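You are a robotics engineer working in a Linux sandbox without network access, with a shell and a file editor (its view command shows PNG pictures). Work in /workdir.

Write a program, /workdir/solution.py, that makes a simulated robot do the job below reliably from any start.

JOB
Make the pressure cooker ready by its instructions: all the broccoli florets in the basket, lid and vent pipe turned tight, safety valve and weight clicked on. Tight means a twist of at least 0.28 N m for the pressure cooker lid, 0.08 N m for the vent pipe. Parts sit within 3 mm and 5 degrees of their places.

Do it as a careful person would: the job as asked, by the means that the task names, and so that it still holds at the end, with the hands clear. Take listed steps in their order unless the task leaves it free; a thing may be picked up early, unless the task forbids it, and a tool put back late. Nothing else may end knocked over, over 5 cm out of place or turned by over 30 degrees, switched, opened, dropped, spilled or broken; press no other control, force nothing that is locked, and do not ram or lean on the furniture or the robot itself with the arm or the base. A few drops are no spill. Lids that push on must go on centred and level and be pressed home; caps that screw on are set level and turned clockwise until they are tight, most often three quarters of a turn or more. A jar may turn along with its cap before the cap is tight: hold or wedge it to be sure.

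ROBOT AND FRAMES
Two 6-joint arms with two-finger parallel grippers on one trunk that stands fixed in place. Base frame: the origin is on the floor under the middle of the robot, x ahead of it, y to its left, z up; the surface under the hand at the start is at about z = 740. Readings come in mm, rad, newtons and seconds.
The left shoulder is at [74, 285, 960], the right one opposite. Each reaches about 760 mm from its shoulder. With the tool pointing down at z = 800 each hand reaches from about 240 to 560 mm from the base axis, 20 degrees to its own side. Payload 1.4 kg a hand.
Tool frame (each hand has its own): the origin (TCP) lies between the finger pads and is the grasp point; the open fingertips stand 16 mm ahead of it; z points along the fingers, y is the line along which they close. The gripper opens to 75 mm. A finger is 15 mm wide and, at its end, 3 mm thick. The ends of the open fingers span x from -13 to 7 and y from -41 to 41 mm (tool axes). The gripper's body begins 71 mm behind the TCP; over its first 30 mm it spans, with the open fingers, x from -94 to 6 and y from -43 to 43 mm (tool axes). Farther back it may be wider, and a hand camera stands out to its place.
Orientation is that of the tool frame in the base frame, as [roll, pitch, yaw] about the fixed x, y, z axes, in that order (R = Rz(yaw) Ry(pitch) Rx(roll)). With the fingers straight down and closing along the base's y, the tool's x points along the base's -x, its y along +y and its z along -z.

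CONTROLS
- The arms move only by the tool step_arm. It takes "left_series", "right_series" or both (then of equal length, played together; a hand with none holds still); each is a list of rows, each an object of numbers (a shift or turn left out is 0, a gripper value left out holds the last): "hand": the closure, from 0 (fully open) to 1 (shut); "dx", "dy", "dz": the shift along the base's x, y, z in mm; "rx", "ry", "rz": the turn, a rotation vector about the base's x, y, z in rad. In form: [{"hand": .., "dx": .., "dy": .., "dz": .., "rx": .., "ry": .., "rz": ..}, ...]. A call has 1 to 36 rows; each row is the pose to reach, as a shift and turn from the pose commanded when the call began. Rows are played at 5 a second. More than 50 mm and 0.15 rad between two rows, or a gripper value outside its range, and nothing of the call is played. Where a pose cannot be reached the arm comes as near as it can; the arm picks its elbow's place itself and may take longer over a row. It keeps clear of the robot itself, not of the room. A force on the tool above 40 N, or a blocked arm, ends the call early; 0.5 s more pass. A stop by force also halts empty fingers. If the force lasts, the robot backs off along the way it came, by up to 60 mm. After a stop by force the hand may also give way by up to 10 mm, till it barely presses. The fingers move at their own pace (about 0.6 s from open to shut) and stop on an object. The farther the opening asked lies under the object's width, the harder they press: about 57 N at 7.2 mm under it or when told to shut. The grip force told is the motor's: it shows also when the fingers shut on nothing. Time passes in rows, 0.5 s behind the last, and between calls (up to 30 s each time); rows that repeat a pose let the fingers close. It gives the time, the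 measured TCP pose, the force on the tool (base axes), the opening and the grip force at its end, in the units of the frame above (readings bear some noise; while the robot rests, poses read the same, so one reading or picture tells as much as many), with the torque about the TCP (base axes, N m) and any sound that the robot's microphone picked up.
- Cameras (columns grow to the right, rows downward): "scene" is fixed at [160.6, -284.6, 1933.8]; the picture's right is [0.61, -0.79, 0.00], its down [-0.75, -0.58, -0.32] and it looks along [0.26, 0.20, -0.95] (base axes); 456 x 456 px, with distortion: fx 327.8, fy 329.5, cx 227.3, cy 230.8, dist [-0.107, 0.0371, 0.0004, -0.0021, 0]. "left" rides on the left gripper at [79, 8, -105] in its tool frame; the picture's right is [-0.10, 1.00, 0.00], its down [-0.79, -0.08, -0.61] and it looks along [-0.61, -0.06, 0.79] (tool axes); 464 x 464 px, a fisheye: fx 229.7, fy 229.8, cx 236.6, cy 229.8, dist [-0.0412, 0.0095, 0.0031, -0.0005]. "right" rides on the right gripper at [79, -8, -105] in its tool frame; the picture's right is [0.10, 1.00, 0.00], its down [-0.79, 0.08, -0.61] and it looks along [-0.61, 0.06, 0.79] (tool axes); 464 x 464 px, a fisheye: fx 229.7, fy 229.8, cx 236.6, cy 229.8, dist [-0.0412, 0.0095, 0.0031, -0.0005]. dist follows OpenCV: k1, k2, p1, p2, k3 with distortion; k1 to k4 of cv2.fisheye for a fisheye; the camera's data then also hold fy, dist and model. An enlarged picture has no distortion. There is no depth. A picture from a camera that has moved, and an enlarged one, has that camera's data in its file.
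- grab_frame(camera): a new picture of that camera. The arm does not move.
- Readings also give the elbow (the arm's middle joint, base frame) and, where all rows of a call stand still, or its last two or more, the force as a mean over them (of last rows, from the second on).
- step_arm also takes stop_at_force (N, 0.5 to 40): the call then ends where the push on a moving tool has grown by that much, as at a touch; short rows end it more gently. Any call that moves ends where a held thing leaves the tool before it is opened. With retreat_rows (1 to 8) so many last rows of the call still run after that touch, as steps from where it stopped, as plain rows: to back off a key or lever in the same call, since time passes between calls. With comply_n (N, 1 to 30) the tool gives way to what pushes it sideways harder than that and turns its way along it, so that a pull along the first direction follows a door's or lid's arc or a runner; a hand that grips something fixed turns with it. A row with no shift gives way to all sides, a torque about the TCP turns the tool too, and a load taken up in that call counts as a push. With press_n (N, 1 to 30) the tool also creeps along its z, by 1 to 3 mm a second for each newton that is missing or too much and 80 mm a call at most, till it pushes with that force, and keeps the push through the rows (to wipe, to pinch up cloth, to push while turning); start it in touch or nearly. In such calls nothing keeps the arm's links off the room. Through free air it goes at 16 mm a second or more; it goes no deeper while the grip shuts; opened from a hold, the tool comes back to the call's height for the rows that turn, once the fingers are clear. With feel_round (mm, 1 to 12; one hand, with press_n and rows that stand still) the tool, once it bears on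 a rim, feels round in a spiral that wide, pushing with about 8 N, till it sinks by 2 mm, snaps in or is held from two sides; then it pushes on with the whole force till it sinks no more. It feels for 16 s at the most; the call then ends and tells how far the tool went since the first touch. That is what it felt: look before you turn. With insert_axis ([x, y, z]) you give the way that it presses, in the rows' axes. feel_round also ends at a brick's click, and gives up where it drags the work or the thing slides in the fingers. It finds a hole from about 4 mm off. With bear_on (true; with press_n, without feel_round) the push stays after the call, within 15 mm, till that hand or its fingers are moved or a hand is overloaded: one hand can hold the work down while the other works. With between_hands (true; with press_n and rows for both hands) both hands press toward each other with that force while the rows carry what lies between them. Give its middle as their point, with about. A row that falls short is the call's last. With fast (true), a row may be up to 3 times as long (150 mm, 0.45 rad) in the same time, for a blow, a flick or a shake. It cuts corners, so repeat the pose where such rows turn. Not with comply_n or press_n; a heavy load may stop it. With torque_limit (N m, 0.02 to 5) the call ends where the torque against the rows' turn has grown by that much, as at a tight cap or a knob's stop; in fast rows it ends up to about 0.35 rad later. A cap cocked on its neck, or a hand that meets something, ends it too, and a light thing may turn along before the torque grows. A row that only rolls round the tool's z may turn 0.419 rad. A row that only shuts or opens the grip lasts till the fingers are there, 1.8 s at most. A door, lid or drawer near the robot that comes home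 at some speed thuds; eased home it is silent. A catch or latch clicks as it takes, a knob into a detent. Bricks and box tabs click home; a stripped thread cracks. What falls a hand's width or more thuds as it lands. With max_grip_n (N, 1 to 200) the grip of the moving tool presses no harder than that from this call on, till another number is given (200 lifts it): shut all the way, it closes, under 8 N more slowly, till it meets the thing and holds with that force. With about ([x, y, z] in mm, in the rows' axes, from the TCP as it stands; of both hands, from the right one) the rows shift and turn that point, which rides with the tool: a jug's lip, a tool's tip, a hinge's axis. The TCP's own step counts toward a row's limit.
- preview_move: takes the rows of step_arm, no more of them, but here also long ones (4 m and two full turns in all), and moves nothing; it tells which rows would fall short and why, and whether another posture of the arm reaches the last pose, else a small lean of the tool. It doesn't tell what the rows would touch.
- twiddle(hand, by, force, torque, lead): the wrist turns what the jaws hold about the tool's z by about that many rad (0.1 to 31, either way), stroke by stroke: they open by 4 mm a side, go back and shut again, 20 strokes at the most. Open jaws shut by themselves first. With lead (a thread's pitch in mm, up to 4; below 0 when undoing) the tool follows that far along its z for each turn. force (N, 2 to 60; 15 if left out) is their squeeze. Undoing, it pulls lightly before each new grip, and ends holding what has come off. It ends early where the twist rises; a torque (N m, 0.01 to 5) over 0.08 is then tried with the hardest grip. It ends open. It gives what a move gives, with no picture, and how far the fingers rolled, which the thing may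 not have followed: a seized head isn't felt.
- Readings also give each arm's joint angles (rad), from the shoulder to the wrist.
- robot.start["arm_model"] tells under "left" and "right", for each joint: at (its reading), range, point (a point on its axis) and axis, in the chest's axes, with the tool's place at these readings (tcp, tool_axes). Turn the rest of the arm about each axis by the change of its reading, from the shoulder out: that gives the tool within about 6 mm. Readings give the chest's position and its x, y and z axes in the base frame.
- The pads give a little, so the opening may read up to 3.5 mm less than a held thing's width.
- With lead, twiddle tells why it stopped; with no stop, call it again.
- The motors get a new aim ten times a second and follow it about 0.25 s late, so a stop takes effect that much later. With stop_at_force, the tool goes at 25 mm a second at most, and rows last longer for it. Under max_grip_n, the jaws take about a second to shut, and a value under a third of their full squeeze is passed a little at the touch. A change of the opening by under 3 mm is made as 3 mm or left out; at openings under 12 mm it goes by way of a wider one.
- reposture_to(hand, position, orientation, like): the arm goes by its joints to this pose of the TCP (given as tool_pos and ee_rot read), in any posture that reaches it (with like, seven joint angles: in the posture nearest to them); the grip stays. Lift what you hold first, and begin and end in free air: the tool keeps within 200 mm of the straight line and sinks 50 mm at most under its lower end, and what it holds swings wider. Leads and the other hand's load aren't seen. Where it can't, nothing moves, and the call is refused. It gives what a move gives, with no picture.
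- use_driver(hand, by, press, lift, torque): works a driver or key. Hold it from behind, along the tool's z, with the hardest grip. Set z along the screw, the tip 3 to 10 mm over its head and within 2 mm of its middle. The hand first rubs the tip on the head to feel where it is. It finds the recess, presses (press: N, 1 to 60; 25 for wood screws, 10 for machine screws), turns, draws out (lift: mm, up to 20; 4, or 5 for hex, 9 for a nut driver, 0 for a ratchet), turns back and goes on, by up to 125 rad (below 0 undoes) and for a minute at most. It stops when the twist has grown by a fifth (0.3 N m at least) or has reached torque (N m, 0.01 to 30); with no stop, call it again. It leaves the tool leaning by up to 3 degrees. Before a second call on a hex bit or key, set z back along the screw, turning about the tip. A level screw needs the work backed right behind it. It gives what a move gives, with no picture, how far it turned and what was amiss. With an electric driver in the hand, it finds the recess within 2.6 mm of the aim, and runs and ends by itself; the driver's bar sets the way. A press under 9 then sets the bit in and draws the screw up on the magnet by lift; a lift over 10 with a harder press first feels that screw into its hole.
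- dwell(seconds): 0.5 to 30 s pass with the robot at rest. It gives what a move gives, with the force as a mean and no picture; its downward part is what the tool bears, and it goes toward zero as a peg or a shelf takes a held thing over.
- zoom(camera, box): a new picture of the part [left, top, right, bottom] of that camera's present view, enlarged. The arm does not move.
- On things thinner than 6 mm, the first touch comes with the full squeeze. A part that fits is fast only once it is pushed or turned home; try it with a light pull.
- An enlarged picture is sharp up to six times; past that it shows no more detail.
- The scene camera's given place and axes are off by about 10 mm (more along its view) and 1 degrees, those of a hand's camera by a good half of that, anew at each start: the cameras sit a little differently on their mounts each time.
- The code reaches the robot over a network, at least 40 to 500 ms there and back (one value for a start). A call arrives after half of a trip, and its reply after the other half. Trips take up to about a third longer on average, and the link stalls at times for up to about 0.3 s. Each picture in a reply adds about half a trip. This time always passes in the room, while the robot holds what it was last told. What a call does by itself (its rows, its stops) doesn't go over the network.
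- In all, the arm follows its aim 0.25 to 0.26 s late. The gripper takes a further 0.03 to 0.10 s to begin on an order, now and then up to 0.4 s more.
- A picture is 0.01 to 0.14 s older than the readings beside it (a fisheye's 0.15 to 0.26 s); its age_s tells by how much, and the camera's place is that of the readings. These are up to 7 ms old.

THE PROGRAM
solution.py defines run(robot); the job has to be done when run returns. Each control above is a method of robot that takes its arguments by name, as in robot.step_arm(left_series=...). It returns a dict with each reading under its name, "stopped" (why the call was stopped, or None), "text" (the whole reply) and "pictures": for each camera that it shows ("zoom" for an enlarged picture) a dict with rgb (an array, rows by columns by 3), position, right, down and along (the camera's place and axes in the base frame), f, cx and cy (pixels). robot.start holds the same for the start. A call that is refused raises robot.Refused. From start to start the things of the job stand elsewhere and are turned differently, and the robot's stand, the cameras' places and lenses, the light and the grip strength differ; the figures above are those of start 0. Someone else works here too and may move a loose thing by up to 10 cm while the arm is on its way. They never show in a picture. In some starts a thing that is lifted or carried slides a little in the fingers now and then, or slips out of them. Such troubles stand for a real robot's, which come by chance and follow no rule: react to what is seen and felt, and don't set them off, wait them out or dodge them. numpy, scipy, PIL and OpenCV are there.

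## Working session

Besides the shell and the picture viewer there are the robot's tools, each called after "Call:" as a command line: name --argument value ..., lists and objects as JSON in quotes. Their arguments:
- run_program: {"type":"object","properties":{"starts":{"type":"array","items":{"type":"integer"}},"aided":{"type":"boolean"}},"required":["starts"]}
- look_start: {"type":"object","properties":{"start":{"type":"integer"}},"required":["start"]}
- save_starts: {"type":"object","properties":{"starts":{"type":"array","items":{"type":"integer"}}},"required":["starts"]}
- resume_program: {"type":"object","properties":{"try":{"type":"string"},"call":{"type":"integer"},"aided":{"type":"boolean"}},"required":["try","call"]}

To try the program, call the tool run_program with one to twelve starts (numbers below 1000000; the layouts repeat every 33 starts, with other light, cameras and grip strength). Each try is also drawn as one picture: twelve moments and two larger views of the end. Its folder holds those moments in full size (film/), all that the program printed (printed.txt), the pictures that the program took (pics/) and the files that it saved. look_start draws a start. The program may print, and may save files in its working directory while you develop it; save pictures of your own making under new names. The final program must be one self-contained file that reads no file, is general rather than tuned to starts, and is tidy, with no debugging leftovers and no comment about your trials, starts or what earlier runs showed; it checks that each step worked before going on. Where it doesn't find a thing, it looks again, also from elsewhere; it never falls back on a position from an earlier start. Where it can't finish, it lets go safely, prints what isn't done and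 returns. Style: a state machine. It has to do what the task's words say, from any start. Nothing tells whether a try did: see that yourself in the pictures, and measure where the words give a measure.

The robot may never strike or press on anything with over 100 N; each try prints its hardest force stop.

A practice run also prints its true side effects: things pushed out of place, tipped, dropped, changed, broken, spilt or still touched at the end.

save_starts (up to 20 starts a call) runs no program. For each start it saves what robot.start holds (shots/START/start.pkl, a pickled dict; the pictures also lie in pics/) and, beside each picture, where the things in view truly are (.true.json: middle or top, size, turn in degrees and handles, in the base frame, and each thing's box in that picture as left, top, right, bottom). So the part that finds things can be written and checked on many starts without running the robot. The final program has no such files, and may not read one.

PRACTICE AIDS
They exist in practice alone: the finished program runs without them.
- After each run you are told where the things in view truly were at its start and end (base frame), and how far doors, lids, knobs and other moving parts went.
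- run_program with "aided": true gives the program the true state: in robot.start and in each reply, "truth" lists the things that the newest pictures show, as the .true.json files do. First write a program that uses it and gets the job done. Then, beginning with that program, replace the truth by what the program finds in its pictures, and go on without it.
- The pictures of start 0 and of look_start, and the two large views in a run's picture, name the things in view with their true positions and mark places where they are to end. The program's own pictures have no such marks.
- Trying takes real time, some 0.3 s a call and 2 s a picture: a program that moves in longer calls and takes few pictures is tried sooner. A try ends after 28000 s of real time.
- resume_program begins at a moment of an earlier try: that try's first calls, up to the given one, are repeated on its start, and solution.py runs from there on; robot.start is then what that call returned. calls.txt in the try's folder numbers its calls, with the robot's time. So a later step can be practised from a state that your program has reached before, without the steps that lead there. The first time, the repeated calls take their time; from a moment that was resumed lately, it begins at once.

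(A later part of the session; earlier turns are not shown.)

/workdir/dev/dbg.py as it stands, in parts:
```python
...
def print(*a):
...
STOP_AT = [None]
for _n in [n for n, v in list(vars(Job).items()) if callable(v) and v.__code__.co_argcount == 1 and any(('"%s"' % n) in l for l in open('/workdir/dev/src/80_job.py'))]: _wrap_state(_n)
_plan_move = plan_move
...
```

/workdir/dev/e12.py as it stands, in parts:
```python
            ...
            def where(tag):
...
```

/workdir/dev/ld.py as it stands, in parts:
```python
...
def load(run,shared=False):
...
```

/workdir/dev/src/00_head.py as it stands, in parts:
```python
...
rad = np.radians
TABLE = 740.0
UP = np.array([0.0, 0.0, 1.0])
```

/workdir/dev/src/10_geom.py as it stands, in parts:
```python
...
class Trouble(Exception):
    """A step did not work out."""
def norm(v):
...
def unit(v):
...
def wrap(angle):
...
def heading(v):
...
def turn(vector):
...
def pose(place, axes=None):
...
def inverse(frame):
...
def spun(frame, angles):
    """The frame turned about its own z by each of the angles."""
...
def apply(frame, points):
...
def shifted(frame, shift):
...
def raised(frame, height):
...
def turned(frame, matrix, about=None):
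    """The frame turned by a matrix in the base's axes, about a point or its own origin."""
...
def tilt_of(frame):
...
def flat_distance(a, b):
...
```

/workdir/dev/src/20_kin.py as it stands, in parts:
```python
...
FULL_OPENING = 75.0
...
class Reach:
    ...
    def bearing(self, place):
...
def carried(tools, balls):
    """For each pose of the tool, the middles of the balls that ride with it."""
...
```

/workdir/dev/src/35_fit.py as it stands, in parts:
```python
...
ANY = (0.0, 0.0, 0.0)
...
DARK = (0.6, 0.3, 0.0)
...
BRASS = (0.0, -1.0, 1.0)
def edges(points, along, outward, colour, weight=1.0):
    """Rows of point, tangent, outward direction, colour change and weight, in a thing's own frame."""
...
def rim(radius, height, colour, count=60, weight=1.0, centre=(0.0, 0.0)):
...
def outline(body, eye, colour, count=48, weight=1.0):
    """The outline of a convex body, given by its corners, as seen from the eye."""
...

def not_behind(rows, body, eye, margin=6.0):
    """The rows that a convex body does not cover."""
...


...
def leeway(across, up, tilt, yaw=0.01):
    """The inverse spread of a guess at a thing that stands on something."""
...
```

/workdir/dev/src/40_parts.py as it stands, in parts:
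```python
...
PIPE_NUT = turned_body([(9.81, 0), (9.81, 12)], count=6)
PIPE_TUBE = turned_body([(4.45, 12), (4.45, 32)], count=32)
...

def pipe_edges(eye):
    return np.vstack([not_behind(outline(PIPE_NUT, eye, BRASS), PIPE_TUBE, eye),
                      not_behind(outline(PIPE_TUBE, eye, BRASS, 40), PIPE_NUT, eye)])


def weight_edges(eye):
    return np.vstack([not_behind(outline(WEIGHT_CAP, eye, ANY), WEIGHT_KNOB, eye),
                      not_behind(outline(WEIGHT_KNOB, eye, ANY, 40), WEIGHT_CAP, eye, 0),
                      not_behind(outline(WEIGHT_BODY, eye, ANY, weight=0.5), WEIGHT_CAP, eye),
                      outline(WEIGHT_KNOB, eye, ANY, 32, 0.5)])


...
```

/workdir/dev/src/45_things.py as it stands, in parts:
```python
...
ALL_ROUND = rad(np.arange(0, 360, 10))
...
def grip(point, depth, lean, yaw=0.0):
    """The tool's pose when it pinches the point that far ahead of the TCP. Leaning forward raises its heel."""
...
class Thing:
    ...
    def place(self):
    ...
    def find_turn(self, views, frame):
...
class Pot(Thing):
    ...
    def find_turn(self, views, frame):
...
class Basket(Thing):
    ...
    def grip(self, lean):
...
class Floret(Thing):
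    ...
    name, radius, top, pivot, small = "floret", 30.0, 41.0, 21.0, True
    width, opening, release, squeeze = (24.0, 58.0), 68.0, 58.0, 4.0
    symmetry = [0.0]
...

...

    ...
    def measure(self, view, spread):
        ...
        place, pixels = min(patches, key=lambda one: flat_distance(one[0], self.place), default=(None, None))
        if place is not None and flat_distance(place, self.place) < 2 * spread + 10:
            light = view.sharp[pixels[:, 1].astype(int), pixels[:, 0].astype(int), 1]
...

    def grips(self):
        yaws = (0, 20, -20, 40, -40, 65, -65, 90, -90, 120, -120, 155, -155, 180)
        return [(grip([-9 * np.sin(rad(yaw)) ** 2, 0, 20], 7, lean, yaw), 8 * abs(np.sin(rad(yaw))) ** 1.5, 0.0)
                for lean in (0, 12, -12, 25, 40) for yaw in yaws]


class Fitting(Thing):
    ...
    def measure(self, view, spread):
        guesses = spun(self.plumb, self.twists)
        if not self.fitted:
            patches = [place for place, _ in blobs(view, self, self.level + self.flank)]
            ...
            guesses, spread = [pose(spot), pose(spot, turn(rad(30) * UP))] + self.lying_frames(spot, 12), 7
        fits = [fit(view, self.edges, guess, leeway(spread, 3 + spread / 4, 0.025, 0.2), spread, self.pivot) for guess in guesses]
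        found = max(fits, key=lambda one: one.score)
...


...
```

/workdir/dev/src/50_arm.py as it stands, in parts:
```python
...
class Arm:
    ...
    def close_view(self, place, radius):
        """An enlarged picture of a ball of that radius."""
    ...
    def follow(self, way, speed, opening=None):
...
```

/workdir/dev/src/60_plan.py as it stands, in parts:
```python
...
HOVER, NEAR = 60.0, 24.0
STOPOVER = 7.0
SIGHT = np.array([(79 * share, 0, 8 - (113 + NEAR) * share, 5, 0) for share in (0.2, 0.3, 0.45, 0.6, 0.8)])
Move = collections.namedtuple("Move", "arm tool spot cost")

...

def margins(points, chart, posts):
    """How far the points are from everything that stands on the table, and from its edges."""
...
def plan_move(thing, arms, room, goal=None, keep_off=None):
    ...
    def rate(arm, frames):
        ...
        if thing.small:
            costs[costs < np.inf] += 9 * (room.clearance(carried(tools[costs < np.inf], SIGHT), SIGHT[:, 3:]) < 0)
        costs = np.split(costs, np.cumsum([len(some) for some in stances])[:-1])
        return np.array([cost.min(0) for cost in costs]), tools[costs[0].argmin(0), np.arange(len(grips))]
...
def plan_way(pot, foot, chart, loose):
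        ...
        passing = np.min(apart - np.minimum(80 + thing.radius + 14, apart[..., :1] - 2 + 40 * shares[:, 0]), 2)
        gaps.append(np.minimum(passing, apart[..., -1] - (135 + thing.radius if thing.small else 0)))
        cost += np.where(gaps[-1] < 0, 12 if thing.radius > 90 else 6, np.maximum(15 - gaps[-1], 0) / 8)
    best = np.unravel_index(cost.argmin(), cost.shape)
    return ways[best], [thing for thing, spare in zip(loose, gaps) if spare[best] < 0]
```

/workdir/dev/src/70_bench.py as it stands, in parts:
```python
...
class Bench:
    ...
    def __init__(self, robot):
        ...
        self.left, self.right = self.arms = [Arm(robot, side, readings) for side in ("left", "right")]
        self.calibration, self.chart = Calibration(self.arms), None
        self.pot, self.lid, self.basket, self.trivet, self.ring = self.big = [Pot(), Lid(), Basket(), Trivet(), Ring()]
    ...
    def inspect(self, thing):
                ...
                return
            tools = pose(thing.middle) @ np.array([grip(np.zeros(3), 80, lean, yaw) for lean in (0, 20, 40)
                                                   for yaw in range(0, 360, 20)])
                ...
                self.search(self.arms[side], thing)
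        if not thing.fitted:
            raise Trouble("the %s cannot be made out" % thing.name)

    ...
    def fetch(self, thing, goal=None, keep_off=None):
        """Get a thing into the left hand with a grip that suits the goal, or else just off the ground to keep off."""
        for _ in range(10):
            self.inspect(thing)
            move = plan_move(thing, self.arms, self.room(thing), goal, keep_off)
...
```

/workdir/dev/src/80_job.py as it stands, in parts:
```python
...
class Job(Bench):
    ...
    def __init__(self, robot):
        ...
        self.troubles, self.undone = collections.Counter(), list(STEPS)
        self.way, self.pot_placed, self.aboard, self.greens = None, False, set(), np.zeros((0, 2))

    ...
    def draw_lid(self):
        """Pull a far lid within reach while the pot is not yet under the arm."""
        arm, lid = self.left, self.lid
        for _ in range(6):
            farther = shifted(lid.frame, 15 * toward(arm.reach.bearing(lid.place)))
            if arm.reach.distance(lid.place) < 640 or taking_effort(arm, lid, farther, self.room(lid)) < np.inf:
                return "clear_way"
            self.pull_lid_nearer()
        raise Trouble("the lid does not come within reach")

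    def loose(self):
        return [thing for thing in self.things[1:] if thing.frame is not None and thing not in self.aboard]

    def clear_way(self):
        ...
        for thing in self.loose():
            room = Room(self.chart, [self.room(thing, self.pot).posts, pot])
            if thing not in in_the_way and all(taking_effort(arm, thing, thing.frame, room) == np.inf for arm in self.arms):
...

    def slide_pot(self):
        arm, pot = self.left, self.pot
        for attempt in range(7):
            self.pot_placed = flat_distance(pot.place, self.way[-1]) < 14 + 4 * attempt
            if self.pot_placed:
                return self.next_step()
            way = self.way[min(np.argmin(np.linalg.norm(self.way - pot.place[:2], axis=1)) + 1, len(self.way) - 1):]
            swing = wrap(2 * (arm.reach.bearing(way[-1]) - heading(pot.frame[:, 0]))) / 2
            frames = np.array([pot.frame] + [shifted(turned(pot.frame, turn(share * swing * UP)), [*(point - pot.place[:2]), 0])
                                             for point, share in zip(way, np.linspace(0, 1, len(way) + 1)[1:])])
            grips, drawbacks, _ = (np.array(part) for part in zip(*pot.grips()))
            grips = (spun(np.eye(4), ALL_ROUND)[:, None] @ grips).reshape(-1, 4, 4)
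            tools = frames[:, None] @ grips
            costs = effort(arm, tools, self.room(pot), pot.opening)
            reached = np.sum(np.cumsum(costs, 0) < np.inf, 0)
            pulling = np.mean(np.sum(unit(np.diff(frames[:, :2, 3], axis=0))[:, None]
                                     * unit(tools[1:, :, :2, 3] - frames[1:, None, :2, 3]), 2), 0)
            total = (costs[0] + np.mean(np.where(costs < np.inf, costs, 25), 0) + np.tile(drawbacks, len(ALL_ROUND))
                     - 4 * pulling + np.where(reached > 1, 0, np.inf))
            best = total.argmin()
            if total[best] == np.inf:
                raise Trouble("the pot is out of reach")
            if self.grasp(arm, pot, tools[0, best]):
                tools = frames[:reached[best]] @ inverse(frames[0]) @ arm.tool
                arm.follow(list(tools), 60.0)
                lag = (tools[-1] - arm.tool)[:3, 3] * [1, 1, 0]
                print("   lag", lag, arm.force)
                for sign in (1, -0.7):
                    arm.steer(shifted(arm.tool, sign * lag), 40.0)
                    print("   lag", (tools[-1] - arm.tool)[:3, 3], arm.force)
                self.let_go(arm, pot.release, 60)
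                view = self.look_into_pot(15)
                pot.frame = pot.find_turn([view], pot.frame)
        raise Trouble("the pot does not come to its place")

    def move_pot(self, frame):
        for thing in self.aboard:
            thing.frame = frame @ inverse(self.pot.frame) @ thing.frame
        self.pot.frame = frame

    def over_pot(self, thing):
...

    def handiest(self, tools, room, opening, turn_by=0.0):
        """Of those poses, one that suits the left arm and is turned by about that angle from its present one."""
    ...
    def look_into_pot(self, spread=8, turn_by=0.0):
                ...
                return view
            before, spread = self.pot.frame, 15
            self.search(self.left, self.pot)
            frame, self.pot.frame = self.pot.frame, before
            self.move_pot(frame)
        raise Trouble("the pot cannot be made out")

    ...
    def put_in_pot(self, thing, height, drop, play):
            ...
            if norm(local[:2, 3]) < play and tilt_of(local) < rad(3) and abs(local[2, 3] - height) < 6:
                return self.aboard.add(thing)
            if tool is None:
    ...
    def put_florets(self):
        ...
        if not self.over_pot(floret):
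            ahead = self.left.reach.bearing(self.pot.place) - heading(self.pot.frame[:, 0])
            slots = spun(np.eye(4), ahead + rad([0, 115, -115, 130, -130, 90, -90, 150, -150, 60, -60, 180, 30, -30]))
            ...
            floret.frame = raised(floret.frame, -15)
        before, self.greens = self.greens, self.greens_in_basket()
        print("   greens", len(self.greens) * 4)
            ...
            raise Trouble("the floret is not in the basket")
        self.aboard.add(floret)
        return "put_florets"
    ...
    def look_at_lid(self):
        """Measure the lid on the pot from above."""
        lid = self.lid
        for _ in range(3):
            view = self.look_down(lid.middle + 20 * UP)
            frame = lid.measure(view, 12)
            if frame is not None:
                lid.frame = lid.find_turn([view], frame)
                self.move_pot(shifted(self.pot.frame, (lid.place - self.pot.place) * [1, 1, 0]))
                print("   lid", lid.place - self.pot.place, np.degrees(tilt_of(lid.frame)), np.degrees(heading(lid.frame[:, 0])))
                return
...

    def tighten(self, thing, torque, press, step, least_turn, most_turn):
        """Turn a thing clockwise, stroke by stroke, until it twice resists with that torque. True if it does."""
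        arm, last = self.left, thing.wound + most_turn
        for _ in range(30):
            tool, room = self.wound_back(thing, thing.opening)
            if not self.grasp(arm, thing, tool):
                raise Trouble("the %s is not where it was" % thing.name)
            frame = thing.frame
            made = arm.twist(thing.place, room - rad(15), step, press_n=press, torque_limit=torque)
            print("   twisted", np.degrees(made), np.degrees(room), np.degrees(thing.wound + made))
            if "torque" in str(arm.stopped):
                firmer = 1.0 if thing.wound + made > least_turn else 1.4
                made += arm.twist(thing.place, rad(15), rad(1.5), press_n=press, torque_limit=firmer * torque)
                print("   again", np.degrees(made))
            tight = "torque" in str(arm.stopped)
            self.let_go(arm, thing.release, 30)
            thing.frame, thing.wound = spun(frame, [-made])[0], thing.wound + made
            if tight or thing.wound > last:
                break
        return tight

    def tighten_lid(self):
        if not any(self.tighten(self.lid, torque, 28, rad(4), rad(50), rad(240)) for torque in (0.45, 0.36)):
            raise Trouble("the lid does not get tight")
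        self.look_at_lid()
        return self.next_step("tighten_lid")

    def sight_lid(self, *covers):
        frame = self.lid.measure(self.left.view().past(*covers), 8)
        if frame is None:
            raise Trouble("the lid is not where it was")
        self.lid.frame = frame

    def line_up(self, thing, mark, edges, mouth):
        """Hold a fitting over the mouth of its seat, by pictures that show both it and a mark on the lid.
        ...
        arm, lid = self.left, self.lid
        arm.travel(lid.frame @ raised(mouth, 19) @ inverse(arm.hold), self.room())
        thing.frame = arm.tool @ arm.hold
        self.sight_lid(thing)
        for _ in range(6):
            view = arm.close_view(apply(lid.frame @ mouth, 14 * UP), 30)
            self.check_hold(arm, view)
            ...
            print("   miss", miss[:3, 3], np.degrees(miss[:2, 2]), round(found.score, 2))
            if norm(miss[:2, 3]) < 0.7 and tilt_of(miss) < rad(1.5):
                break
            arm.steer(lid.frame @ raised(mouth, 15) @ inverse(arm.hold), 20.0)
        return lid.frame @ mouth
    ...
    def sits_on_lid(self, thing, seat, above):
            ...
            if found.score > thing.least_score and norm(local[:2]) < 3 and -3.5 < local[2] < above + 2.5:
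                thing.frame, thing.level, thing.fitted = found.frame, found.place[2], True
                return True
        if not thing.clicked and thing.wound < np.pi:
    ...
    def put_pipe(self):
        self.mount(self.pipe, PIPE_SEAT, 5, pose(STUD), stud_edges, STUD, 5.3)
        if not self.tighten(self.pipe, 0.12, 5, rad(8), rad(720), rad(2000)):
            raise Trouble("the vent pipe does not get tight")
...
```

```bash
cd /workdir
cat > tmp/ed.py <<'EOF'
import sys; sys.path.insert(0,'/workdir/dev'); from sub import *
# pipe model
sub('35_fit','''def not_behind(''','''def creases(prism, eye):
    """The edges of an upright prism, given by its lower and then its upper corners, that face the eye."""
    low, high = np.split(prism, 2)
    facing = np.sum((low + np.roll(low, -1, 0)) * (eye - low), 1) > 0
    shown = np.r_[facing | (eye[2] > high[0, 2]), facing | (eye[2] < low[0, 2]), facing | np.roll(facing, 1)]
    a = np.repeat(np.vstack([high, low, low])[shown], 4, 0)
    b = np.repeat(np.vstack([np.roll(high, -1, 0), np.roll(low, -1, 0), high])[shown], 4, 0)
    return edges(a + np.resize([0.2, 0.4, 0.6, 0.8], (len(a), 1)) * (b - a), unit(b - a), UP, ANY)


def not_behind(''')
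between('40_parts','def pipe_edges','def weight_edges','''def pipe_edges(eye):
    nut = np.vstack([outline(PIPE_NUT, eye, BRASS, weight=0.5), creases(PIPE_NUT, eye)])
    rows = [not_behind(nut, PIPE_TUBE, eye), not_behind(outline(PIPE_TUBE, eye, BRASS, 40, 0.5), PIPE_NUT, eye)]
    if unit(eye - 32 * UP)[2] > 0.25:
        rows += [rim(4.45, 32, ANY, 24), rim(1.45, 32, DARK, 12, 2.0)]
    return np.vstack(rows)


''')
sub('45_things','''        guesses = spun(self.plumb, self.twists)
''','''        guesses = spun(raised(self.plumb, (self.level - self.bottom) / 2), self.twists)
''')
sub('45_things','leeway(spread, 3 + spread / 4, 0.025, 0.2), spread, self.pivot) for guess in guesses]','leeway(spread, 3 + spread / 10, 0.025, 0.2), spread, self.pivot) for guess in guesses]')
sub('45_things','(24.0, 58.0), 68.0, 58.0, 4.0','(24.0, 58.0), 68.0, 58.0, 12.0')
sub('45_things','8 * abs(np.sin(rad(yaw))) ** 1.5','14 * abs(np.sin(rad(yaw))) ** 1.5')
# sight lines
sub('60_plan','''SIGHT = np.array([(79 * share, 0, 8 - (113 + NEAR) * share, 5, 0) for share in (0.2, 0.3, 0.45, 0.6, 0.8)])
''','')
sub('60_plan','''def margins(''','''def blindness(tools, room, depth):
    """What speaks against each pose where something stands between the camera and a point that far ahead."""
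    shares = np.array([0.2, 0.3, 0.4, 0.5, 0.65, 0.8])
    balls = np.array([(79 * share, 0, depth - (105 + depth + NEAR) * share, 5, 0) for share in shares])
    clearance = room.clearance(carried(tools, balls), balls[:, 3:])
    return np.where(clearance < -5, np.inf, 9.0 * (clearance < 0))


def margins(''')
sub('60_plan','''            costs[costs < np.inf] += 9 * (room.clearance(carried(tools[costs < np.inf], SIGHT), SIGHT[:, 3:]) < 0)
''','''            costs[costs < np.inf] += blindness(tools[costs < np.inf], room, 8)
''')
sub('60_plan','''        cost += np.where(gaps[-1] < 0, 12 if thing.radius > 90 else 6, np.maximum(15 - gaps[-1], 0) / 8)
''','''        shifting = 40 if flat_distance(thing.place, pot.place) < CROWDED else 12 if thing.radius > 90 else 6
        cost += np.where(gaps[-1] < 0, shifting, np.maximum(15 - gaps[-1], 0) / 8)
''')
sub('60_plan','''STOPOVER = 7.0
''','''STOPOVER = 7.0
CROWDED = 135.0
''')
sub('60_plan','(135 + thing.radius if thing.small else 0)','(CROWDED + thing.radius if thing.small else 0)')
between('70_bench','''            tools = pose(thing.middle) @ np.array([grip(np.zeros(3), 80''','''        if not thing.fitted:
            raise Trouble("the %s cannot''','''            tools = pose(thing.middle) @ np.array([grip(np.zeros(3), depth, lean, yaw) for depth in (80, 125)
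                                                   for lean in (0, 20, 40) for yaw in range(0, 360, 20)])
            blind = np.concatenate([np.minimum(blindness(some, self.room(thing), depth), 25) + depth / 30
                                    for some, depth in zip(np.split(tools, 2), (80, 125))])
            costs = np.array([effort(arm, tools, self.room(), FULL_OPENING) + blind for arm in self.arms])
            side, index = np.unravel_index(costs.argmin(), costs.shape)
            if costs.min() == np.inf:
                raise Trouble("the %s is out of reach" % thing.name)
            arm = self.arms[side]
            self.use(arm)
            arm.travel(tools[index], self.room(), FULL_OPENING)
            if not self.sight(arm, thing, 22):
                arm.failures.append(tools[index])
                self.search(arm, thing)
''')
# aboard as a dict of frames in the pot
sub('80_job','None, False, set(), np.zeros((0, 2))','None, False, {}, np.zeros((0, 2))')
between('80_job','    def slide_pot(self):','    def handiest(','''    def slide_pot(self):
        """Slide the pot along its way, by its brim or else by the knob of its tight lid."""
        arm, pot = self.left, self.pot
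        handle = self.lid if self.lid in self.aboard else pot
        grips, drawbacks, _ = (np.array(part) for part in zip(*handle.grips()))
        grips = (spun(np.eye(4), ALL_ROUND)[:, None] @ grips).reshape(-1, 4, 4)
        for attempt in range(7):
            self.pot_placed = flat_distance(pot.place, self.way[-1]) < 14 + 4 * attempt
            if self.pot_placed:
                return self.next_step()
            way = self.way[min(np.argmin(np.linalg.norm(self.way - pot.place[:2], axis=1)) + 1, len(self.way) - 1):]
            swing = 0.0 if self.aboard else wrap(2 * (arm.reach.bearing(way[-1]) - heading(pot.frame[:, 0]))) / 2
            frames = np.array([handle.frame] + [
                shifted(turned(handle.frame, turn(share * swing * UP)), [*(point - pot.place[:2]), 0])
                for point, share in zip(way, np.linspace(0, 1, len(way) + 1)[1:])])
            tools = frames[:, None] @ grips
            costs = effort(arm, tools, self.room(pot, *self.aboard), handle.opening)
            costs[0] = effort(arm, tools[0], self.room(pot, handle), handle.opening)
            reached = np.sum(np.cumsum(costs, 0) < np.inf, 0)
            pulling = np.mean(np.sum(unit(np.diff(frames[:, :2, 3], axis=0))[:, None]
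                                     * unit(tools[1:, :, :2, 3] - frames[1:, None, :2, 3]), 2), 0)
            total = (costs[0] + np.mean(np.where(costs < np.inf, costs, 25), 0) + np.tile(drawbacks, len(ALL_ROUND))
                     - 4 * pulling * (handle is pot) + np.where(reached > 1, 0, np.inf))
            best = total.argmin()
            if total[best] == np.inf:
                raise Trouble("the pot is out of reach")
            if self.grasp(arm, handle, tools[0, best]):
                self.drag_pot(frames[:reached[best]] @ inverse(frames[0]) @ arm.tool)
        raise Trouble("the pot does not come to its place")

    def drag_pot(self, tools):
        """Pull the pot along, make up for its lag, ease the strain and see where it has got to."""
        arm, pot = self.left, self.pot
        hold = inverse(arm.tool) @ pot.frame
        arm.follow(list(tools), 60.0)
        lag = (tools[-1] - arm.tool)[:3, 3] * [1, 1, 0]
        for share in (1, -0.7):
            arm.steer(shifted(arm.tool, share * lag), 40.0)
        frame = arm.tool @ hold
        self.let_go(arm, arm.held.release, 60)
        self.move_pot(frame)
        if self.lid in self.aboard:
            self.look_at_lid()
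        else:
            self.move_pot(pot.find_turn([self.look_into_pot(15)], pot.frame))

    def stow(self, thing):
        """Note that a thing rides with the pot from now on."""
        self.aboard[thing] = inverse(self.pot.frame) @ thing.frame

    def move_pot(self, frame):
        self.pot.frame = frame
        for thing, local in self.aboard.items():
            thing.frame = frame @ local

    def over_pot(self, thing):
        """Whether a thing is in or on the pot. What lies on the table may be under its brim."""
        return thing.frame is not None and (flat_distance(thing.place, self.pot.place)
                                            < (self.lid.radius if thing.place[2] > TABLE + 50 else 78))

''')
sub('80_job','''            before, spread = self.pot.frame, 15
            self.search(self.left, self.pot)
            frame, self.pot.frame = self.pot.frame, before
            self.move_pot(frame)
''','''            spread = 15
            self.search(self.left, self.pot)
            self.move_pot(self.pot.frame)
''')
sub('80_job','return self.aboard.add(thing)','return self.stow(thing)')
sub('80_job','self.aboard.add(floret)','self.stow(floret)')
between('80_job','''            ahead = self.left.reach.bearing(self.pot.place)''','''        before, self.greens''','''            slots = spun(np.eye(4), rad(np.arange(0, 360, 6))) @ pose([-28, 0, BASKET_SEAT + 3])
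            crowding = np.array([np.sum(np.linalg.norm(self.greens - slot[:2, 3], axis=1) < 27) for slot in slots])
            self.bring_to_pot(floret, slots[crowding < crowding.min() + 10], 20.0)
            floret.frame = raised(floret.frame, -20)
''')
sub('80_job','''                lid.frame = lid.find_turn([view], frame)
                self.move_pot(shifted(self.pot.frame, (lid.place - self.pot.place) * [1, 1, 0]))
''','''                self.move_pot(shifted(self.pot.frame, (frame[:3, 3] - self.pot.place) * [1, 1, 0]))
                lid.frame = lid.find_turn([view], frame)
''')
between('80_job','    def tighten(self','    def sight_lid(','''    def tighten(self, thing, torque, press, step, least_turn, most_turn):
        """Turn a thing clockwise, stroke by stroke, until it twice resists with that torque. True if it does.

        Resistance before the least turn counts only once it has been met with three separate grips.
        """
        arm, last, jams = self.left, thing.wound + most_turn, 0
        for _ in range(30):
            tool, room = self.wound_back(thing, thing.opening)
            if not self.grasp(arm, thing, tool):
                raise Trouble("the %s is not where it was" % thing.name)
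            frame = thing.frame
            made = arm.twist(thing.place, room - rad(15), step, press_n=press, torque_limit=torque)
            print("   twisted", np.degrees(made), np.degrees(room), np.degrees(thing.wound + made))
            if "torque" in str(arm.stopped):
                firmer = 1.0 if thing.wound + made > least_turn else 1.3
                made += arm.twist(thing.place, rad(15), rad(1.5), press_n=press, torque_limit=firmer * torque)
                print("   again", np.degrees(made))
            jams = jams + 1 if "torque" in str(arm.stopped) else 0
            self.let_go(arm, thing.release, 30)
            thing.frame, thing.wound = spun(frame, [-made])[0], thing.wound + made
            if jams >= (1 if thing.wound > least_turn else 3):
                return True
            if thing.wound > last:
                break
        return False

    def tighten_lid(self):
        if not any(self.tighten(self.lid, torque, 28, rad(4), rad(70), rad(240)) for torque in (0.45, 0.36)):
            raise Trouble("the lid does not get tight")
        self.look_at_lid()
        self.stow(self.lid)
        return self.next_step("tighten_lid")

''')
sub('80_job','''        arm.travel(lid.frame @ raised(mouth, 19) @ inverse(arm.hold), self.room())
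''','''        height = 1.6 * (thing.radius + 4)
        arm.travel(lid.frame @ raised(mouth, height) @ inverse(arm.hold), self.room())
''')
sub('80_job','arm.close_view(apply(lid.frame @ mouth, 14 * UP), 30)','arm.close_view(apply(lid.frame @ mouth, 0.8 * height * UP), 22 + thing.radius)')
sub('80_job','''            if norm(miss[:2, 3]) < 0.7 and tilt_of(miss) < rad(1.5):
                break
            arm.steer(lid.frame @ raised(mouth, 15) @ inverse(arm.hold), 20.0)''','''            if norm(miss[:2, 3]) < 0.7 + 0.15 * attempt and tilt_of(miss) < rad(1.5):
                break
            arm.steer(lid.frame @ raised(mouth, height) @ inverse(arm.hold), 20.0)''')
sub('80_job','''        for _ in range(6):
            view = arm.close_view(apply(lid''','''        for attempt in range(6):
            view = arm.close_view(apply(lid''')
sub('80_job','''        arm, lid = self.left, self.lid
        if not self.over_pot(thing):
            return False
''','''        arm, lid = self.left, self.lid
        self.aboard.pop(thing, None)
        if not self.over_pot(thing):
            return False
''')
sub('80_job','''                thing.frame, thing.level, thing.fitted = found.frame, found.place[2], True
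''','''                thing.frame, thing.level, thing.fitted = found.frame, apply(lid.frame, seat)[2] + above / 2, True
                self.stow(thing)
''')
sub('80_job','rad(8), rad(720), rad(2000)','rad(8), rad(950), rad(2000)')
sub('80_job','''                return "clear_way"
        return self.next_step()
''','''                return "clear_way"
        crowded = any(thing.small and thing.fitted and thing.level < TABLE + 50 and not self.over_pot(thing)
                      and flat_distance(thing.place, self.pot.place) < CROWDED for thing in self.loose())
        return "clear_way" if crowded else self.next_step()
''')
sub('80_job','if thing.frame is not None and thing not in self.aboard]','if thing.frame is not None and not self.over_pot(thing)]')
sub('80_job',''' and thing.level < TABLE + 50 and not self.over_pot(thing)
                      and flat_distance''',''' and flat_distance''')
sub('80_job','''< CROWDED for thing in self.loose())''','''< CROWDED
                      for thing in self.loose())''')
sub('80_job','self.room(thing, self.pot).posts','self.room(thing, self.pot, *self.aboard).posts')
EOF
python3 tmp/ed.py && grep -n "SIGHT\|aboard" dev/src/*.py | cut -c1-150
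```

```text
dev/src/80_job.py:20:        self.way, self.pot_placed, self.aboard, self.greens = None, False, {}, np.zeros((0, 2))
dev/src/80_job.py:48:            room = Room(self.chart, [self.room(thing, self.pot, *self.aboard).posts, pot])
dev/src/80_job.py:60:        handle = self.lid if self.lid in self.aboard else pot
dev/src/80_job.py:68:            swing = 0.0 if self.aboard else wrap(2 * (arm.reach.bearing(way[-1]) - heading(pot.frame[:, 0]))) / 2
dev/src/80_job.py:73:            costs = effort(arm, tools, self.room(pot, *self.aboard), handle.opening)
dev/src/80_job.py:98:        if self.lid in self.aboard:
dev/src/80_job.py:105:        self.aboard[thing] = inverse(self.pot.frame) @ thing.frame
dev/src/80_job.py:109:        for thing, local in self.aboard.items():
dev/src/80_job.py:236:        floret = next((one for one in self.florets if one not in self.aboard), None)
dev/src/80_job.py:411:        self.aboard.pop(thing, None)
```

```bash
cd /workdir && cat > tmp/ed.py <<'EOF'
import sys; sys.path.insert(0,'/workdir/dev'); from sub import *
between('80_job','        crowded = any(','''        return "clear_way" if crowded''','''        crowded = (self.wanted in self.loose() and self.wanted.small and self.wanted.fitted
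                   and flat_distance(self.wanted.place, self.pot.place) < CROWDED)
''')
sub('70_bench','''        for _ in range(10):
            self.inspect(thing)''','''        self.wanted = thing
        for _ in range(10):
            self.inspect(thing)''')
sub('70_bench','self.calibration, self.chart = Calibration(self.arms), None','self.calibration, self.chart, self.wanted = Calibration(self.arms), None, None')
sub('80_job','''                self.move_pot(shifted(self.pot.frame, (frame[:3, 3] - self.pot.place) * [1, 1, 0]))
                lid.frame = lid.find_turn([view], frame)
''','''                frame = lid.find_turn([view], frame)
                swing = heading(frame[:, 0]) - heading((pot.frame @ self.aboard[lid])[:, 0]) if lid in self.aboard else 0.0
                self.move_pot(shifted(turned(pot.frame, turn(swing * UP)), (frame[:3, 3] - pot.place) * [1, 1, 0]))
                lid.frame = frame
''')
sub('80_job','''        lid = self.lid
        for _ in range(3):
            view = self.look_down(lid.middle''','''        lid, pot = self.lid, self.pot
        for _ in range(3):
            view = self.look_down(lid.middle''')
EOF
python3 tmp/ed.py; cat dev/src/20_kin.py; cat > dev/st.py <<'EOF'
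# offline: job=state('027_start9/state_148_put_florets')
exec(open('/workdir/dev/ld.py').read())
class _U(pickle.Unpickler):
    def persistent_load(self,k): return None if k=='robot' else globals()[k]
def state(path):
    job,_,_=_U(open(glob.glob('/workdir/runs/'+path+'*')[0],'rb')).load(); return job
EOF
cat > tmp/j1.py <<'EOF'
exec(open('dev/st.py').read())
np.set_printoptions(precision=1)
for p in ('027_start9/state_148','027_start40/state_184'):
  job=state(p); arm=job.left; pot=job.pot
  f=[x for x in job.florets if x not in job.aboard][0]
  ahead=arm.reach.bearing(pot.place)-heading(pot.frame[:,0]); A=np.arange(-144,150,12)
  slots=spun(np.eye(4),ahead+rad(A))@pose([-28,0,33])
  print('ang  ',A); print('crowd',np.array([np.sum(np.linalg.norm(job.greens-s[:2,3],axis=1)<27) for s in slots]))
  for drop in (15,20,26):
    for k in (0,1,2,3,4):
        g=f.grips()[k][0]
        print(drop,k,effort(arm,pot.frame@raised(slots,drop)@g,job.room(f),f.release))
        if drop>15: break
EOF
python3 tmp/j1.py
```

```text
# ---------------------------------------------------------------- the arm's reach and the hand's shape

UPPER_ARM, FOREARM, FOREARM_BEND, SHOULDER_OUT = 264.0, 252.2, 0.240, 20.0
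WRIST_DROP, HAND_LENGTH, HAND_CRANK = 73.9, 166.4, 45.0
FINGERTIP = 16.0
FULL_OPENING = 75.0
FOREARM_BALLS = np.tile([52.0, 0.0], (6, 1))


class Reach:
    """Where one arm can put its tool. A posture is azimuth, radius, height, pitch, side lean and roll."""

    def __init__(self, foot):
        self.foot = np.array(foot, float)

    def distance(self, place):
        return flat_distance(place, self.foot)

    def bearing(self, place):
        return heading(np.subtract(place[:2], self.foot[:2]))

    def posture(self, tools):
        cross = tools[..., :3, :] @ [-HAND_CRANK, 0, -HAND_LENGTH, 1] - self.foot
        azimuth = np.arctan2(cross[..., 1], cross[..., 0])
        cos, sin = np.cos(azimuth), np.sin(azimuth)
        x, z = [(cos * tools[..., 0, k] + sin * tools[..., 1, k], cos * tools[..., 1, k] - sin * tools[..., 0, k],
                 tools[..., 2, k]) for k in (0, 2)]
        pitch, side = np.arctan2(z[0], -z[2]), np.arcsin(np.clip(z[1], -1, 1))
        ahead, over = np.cos(pitch) * x[0] + np.sin(pitch) * x[2], np.cos(pitch) * x[2] - np.sin(pitch) * x[0]
        roll = np.arctan2(-np.cos(side) * x[1] - np.sin(side) * over, -ahead)
        return np.array([azimuth, np.hypot(cross[..., 0], cross[..., 1]), cross[..., 2], pitch, side, roll])

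    def tool(self, posture):
        azimuth, radius, height, pitch, side, roll = posture
        axes = turn(azimuth * UP) @ turn([0, -pitch, 0]) @ turn([side, 0, 0]) @ tool_axes(roll)
        cross = self.foot + radius * toward(azimuth) + height * UP
        return pose(cross + axes @ [HAND_CRANK, 0, HAND_LENGTH], axes)

    @staticmethod
    def fold(radius, height, pitch):
        """The wrist's place out from and over the shoulder, the upper arm's angle and the elbow's bend."""
        out = radius - WRIST_DROP * np.sin(pitch) - SHOULDER_OUT
        up = height + WRIST_DROP * np.cos(pitch)
        cosine = (out ** 2 + up ** 2 - UPPER_ARM ** 2 - FOREARM ** 2) / (2 * UPPER_ARM * FOREARM)
        bend = np.arccos(np.clip(cosine, -1, 1))
        shoulder = np.arctan2(out, up) - np.arctan2(FOREARM * np.sin(bend), UPPER_ARM + FOREARM * np.cos(bend))
        return out, up, shoulder, bend

    def joints(self, tool):
        """A point on each joint's axis, and the axis."""
        azimuth, radius, height, pitch, _, _ = self.posture(tool)
        out, up, shoulder, _ = self.fold(radius, height, pitch)
        ahead, across = toward(azimuth), toward(azimuth + np.pi / 2)
        root = self.foot + SHOULDER_OUT * ahead
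        cross = self.foot + radius * ahead + height * UP
        return [(self.foot, UP), (root, across),
                (root + UPPER_ARM * (np.sin(shoulder) * ahead + np.cos(shoulder) * UP), across),
                (root + out * ahead + up * UP, across),
                (cross, np.cos(pitch) * ahead + np.sin(pitch) * UP), (cross, tool[:3, 2])]

    def forearm(self, tools):
        """The middles of the balls that fill the forearm, from the wrist to the elbow."""
        azimuth, radius, height, pitch, _, _ = self.posture(tools)[..., None]
        out, up, shoulder, _ = self.fold(radius, height, pitch)
        shares = np.linspace(0, 1, len(FOREARM_BALLS))
        out = SHOULDER_OUT + out + shares * (UPPER_ARM * np.sin(shoulder) - out)
        up = up + shares * (UPPER_ARM * np.cos(shoulder) - up)
        return self.foot + np.stack([out * np.cos(azimuth), out * np.sin(azimuth), up], -1)

    def slack(self, tools):
        """How far the poses are inside the arm's limits, in mm (a hundredth of a rad counts as one)."""
        _, radius, height, pitch, side, roll = self.posture(tools)
        out, up, shoulder, bend = self.fold(radius, height, pitch)
        elbow = bend + FOREARM_BEND
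        wrist = np.pi - pitch - shoulder - elbow
        joints = np.min([2.95 - elbow, shoulder + 0.6, 1.51 - abs(wrist), 1.35 - abs(side), 1.96 - abs(roll)], 0)
        return np.min([UPPER_ARM + FOREARM - 7 - np.hypot(out, up), out - 110, 100 * joints], 0)


def hand_shape(opening):
    """Balls (x, y, z, radius, allowance) in the tool frame that fill the fingers, the gripper's body and the camera.

    The allowance counts as clearance: the fingertips are placed better than the rest and have to come close.
    """
    balls = []
    for side in (-1, 1):
        for x, z, thick, radius in ((-2, 13, 3, 3), (2, 2, 5, 4), (-9, 2, 5, 4), (0, -16, 12, 6), (-17, -16, 10, 6),
                                    (-2, -38, 22, 9), (-38, -38, 16, 8), (-8, -60, 34, 10), (-45, -60, 30, 10),
                                    (-66, -56, 16, 8), (-86, -70, 20, 9)):
            balls.append((x, side * (opening / 2 + max(thick - radius, radius / 2)), z, radius))
        balls += [(x, side * 32, -88, 13) for x in (-6, -44, -82)]
    balls += [(-44, 0, -120, 32), (-44, 0, -166, 34), (-90, 0, -180, 40), (-44, 0, -230, 45)]
    balls += [(x, 0, -135 + 0.16 * (x + 16), 8) for x in (0, 20, 40, 60)] + [(88, 0, -116, 26)]
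    balls = np.array(balls, float)
    return np.column_stack([balls, np.clip(0.15 * (balls[:, 2] + 30), 0, 6)])


def carried(tools, balls):
    """For each pose of the tool, the middles of the balls that ride with it."""
    return np.einsum("...ij,nj->...ni", tools[..., :3, :3], balls[:, :3]) + tools[..., None, :3, 3]


def fingertips(opening):
    """The foremost corners of the fingers in the tool frame."""
    return np.array([(x, side * (opening / 2 + 1), z) for x, z in ((6.8, 16.8), (-4.6, 16.7), (-19, 0)) for side in (-1, 1)])


def hand_blocks(opening):
    """Convex blocks in the tool frame that cover what the hand camera sees of its own hand."""
    tip = [(7, 0, 17), (8, 2, 15), (8.5, 6.5, -13.5), (8.5, 0, -13.5), (-5, 0, 17), (-19, 0, 0), (-31, 0, -13.5)]
    root = [(8.5, 6.5, -13.5), (8.5, 0, -13.5), (-31, 0, -13.5), (9.5, 22.5, -52), (10, 26, -68), (10, 0, -68),
            (-44, 0, -29.5), (-90, 0, -68), (-90, 20, -68)]
    blocks = [(np.array(block) + [0, opening / 2, 0]) * [1, side, 1] for block in (tip, root) for side in (-1, 1)]
    for xs, ys, zs in (((-94, 10), (-50, 50), (-105, -60)), ((-76, -10), (-34, 34), (-190, -100))):
        blocks.append(np.array([(x, y, z) for x in xs for y in ys for z in zs], float))
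    return blocks
ang   [-144 -132 -120 -108  -96  -84  -72  -60  -48  -36  -24  -12    0   12   24   36   48   60   72   84   96  108  120  132  144]
crowd [  0   0   0   0  10  36  66 105 144 192 243 265 268 259 227 175 128  88  52  22   2   0   0   0   0]
15 0 [inf inf inf 6.4 5.2 5.9 inf inf inf 6.2 6.2 5.  2.4 4.7 6.1 6.  inf inf inf 6.2 5.3 7.7 inf inf inf]
15 1 [inf 6.6 5.2 5.6 inf inf inf inf inf inf inf 5.4 2.8 3.4 4.8 5.7 5.9 4.3 4.5 5.6 inf inf inf inf inf]
15 2 [inf inf inf inf inf 4.3 4.4 4.2 5.9 5.7 5.  3.6 2.6 5.2 inf inf inf inf inf inf inf 5.8 5.3 inf inf]
15 3 [inf inf inf inf inf inf inf inf inf inf inf inf inf inf inf inf inf inf inf inf inf inf inf inf inf]
15 4 [inf inf inf inf inf inf inf inf inf inf inf inf inf inf inf inf inf inf inf inf inf inf inf inf inf]
20 0 [inf inf inf 4.3 3.8 5.9 6.6 5.6 6.1 5.4 6.2 5.  2.4 4.7 6.1 5.4 6.1 5.7 6.7 6.2 4.1 5.5 inf inf inf]
26 0 [inf inf inf 2.9 2.9 4.  3.9 5.6 6.1 5.  3.4 3.2 1.6 3.1 3.4 4.9 6.1 5.7 4.  4.  3.1 4.1 inf inf inf]
ang   [-144 -132 -120 -108  -96  -84  -72  -60  -48  -36  -24  -12    0   12   24   36   48   60   72   84   96  108  120  132  144]
crowd [  5   0   0   0   0   0  19  57  98 138 150 157 161 161 140 110  91  97 115 142 191 223 227 226 207]
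15 0 [inf inf inf 7.  5.4 6.8 inf inf inf 6.8 inf 5.2 2.5 5.4 inf 6.8 inf inf inf 7.3 inf 8.8 inf inf inf]
15 1 [inf 6.5 5.  5.3 inf inf inf inf inf inf inf 4.6 3.2 4.2 inf inf inf inf inf inf inf inf inf inf inf]
15 2 [inf inf inf inf inf 5.5 5.2 5.4 6.4 5.9 4.7 4.1 2.3 4.7 inf inf inf inf inf inf inf 5.3 4.9 9.3 inf]
15 3 [inf inf inf inf inf inf inf inf inf inf inf inf inf inf inf inf inf inf inf inf inf inf inf inf inf]
15 4 [ inf  inf  inf  inf  inf  inf 11.5  7.4  7.3  7.2  inf  inf  inf  inf  inf  inf  inf  inf  inf  inf  inf  inf  inf  inf  inf]
20 0 [inf inf inf 4.9 4.  6.8 7.  6.9 inf 6.7 6.6 5.2 2.2 5.4 6.6 6.7 inf 6.9 inf 6.7 6.4 8.8 inf inf inf]
26 0 [inf inf inf 3.5 3.2 4.2 4.7 6.9 6.8 6.  3.6 3.4 1.5 3.4 3.6 6.1 6.8 6.8 6.1 6.3 4.3 6.  inf inf inf]
```

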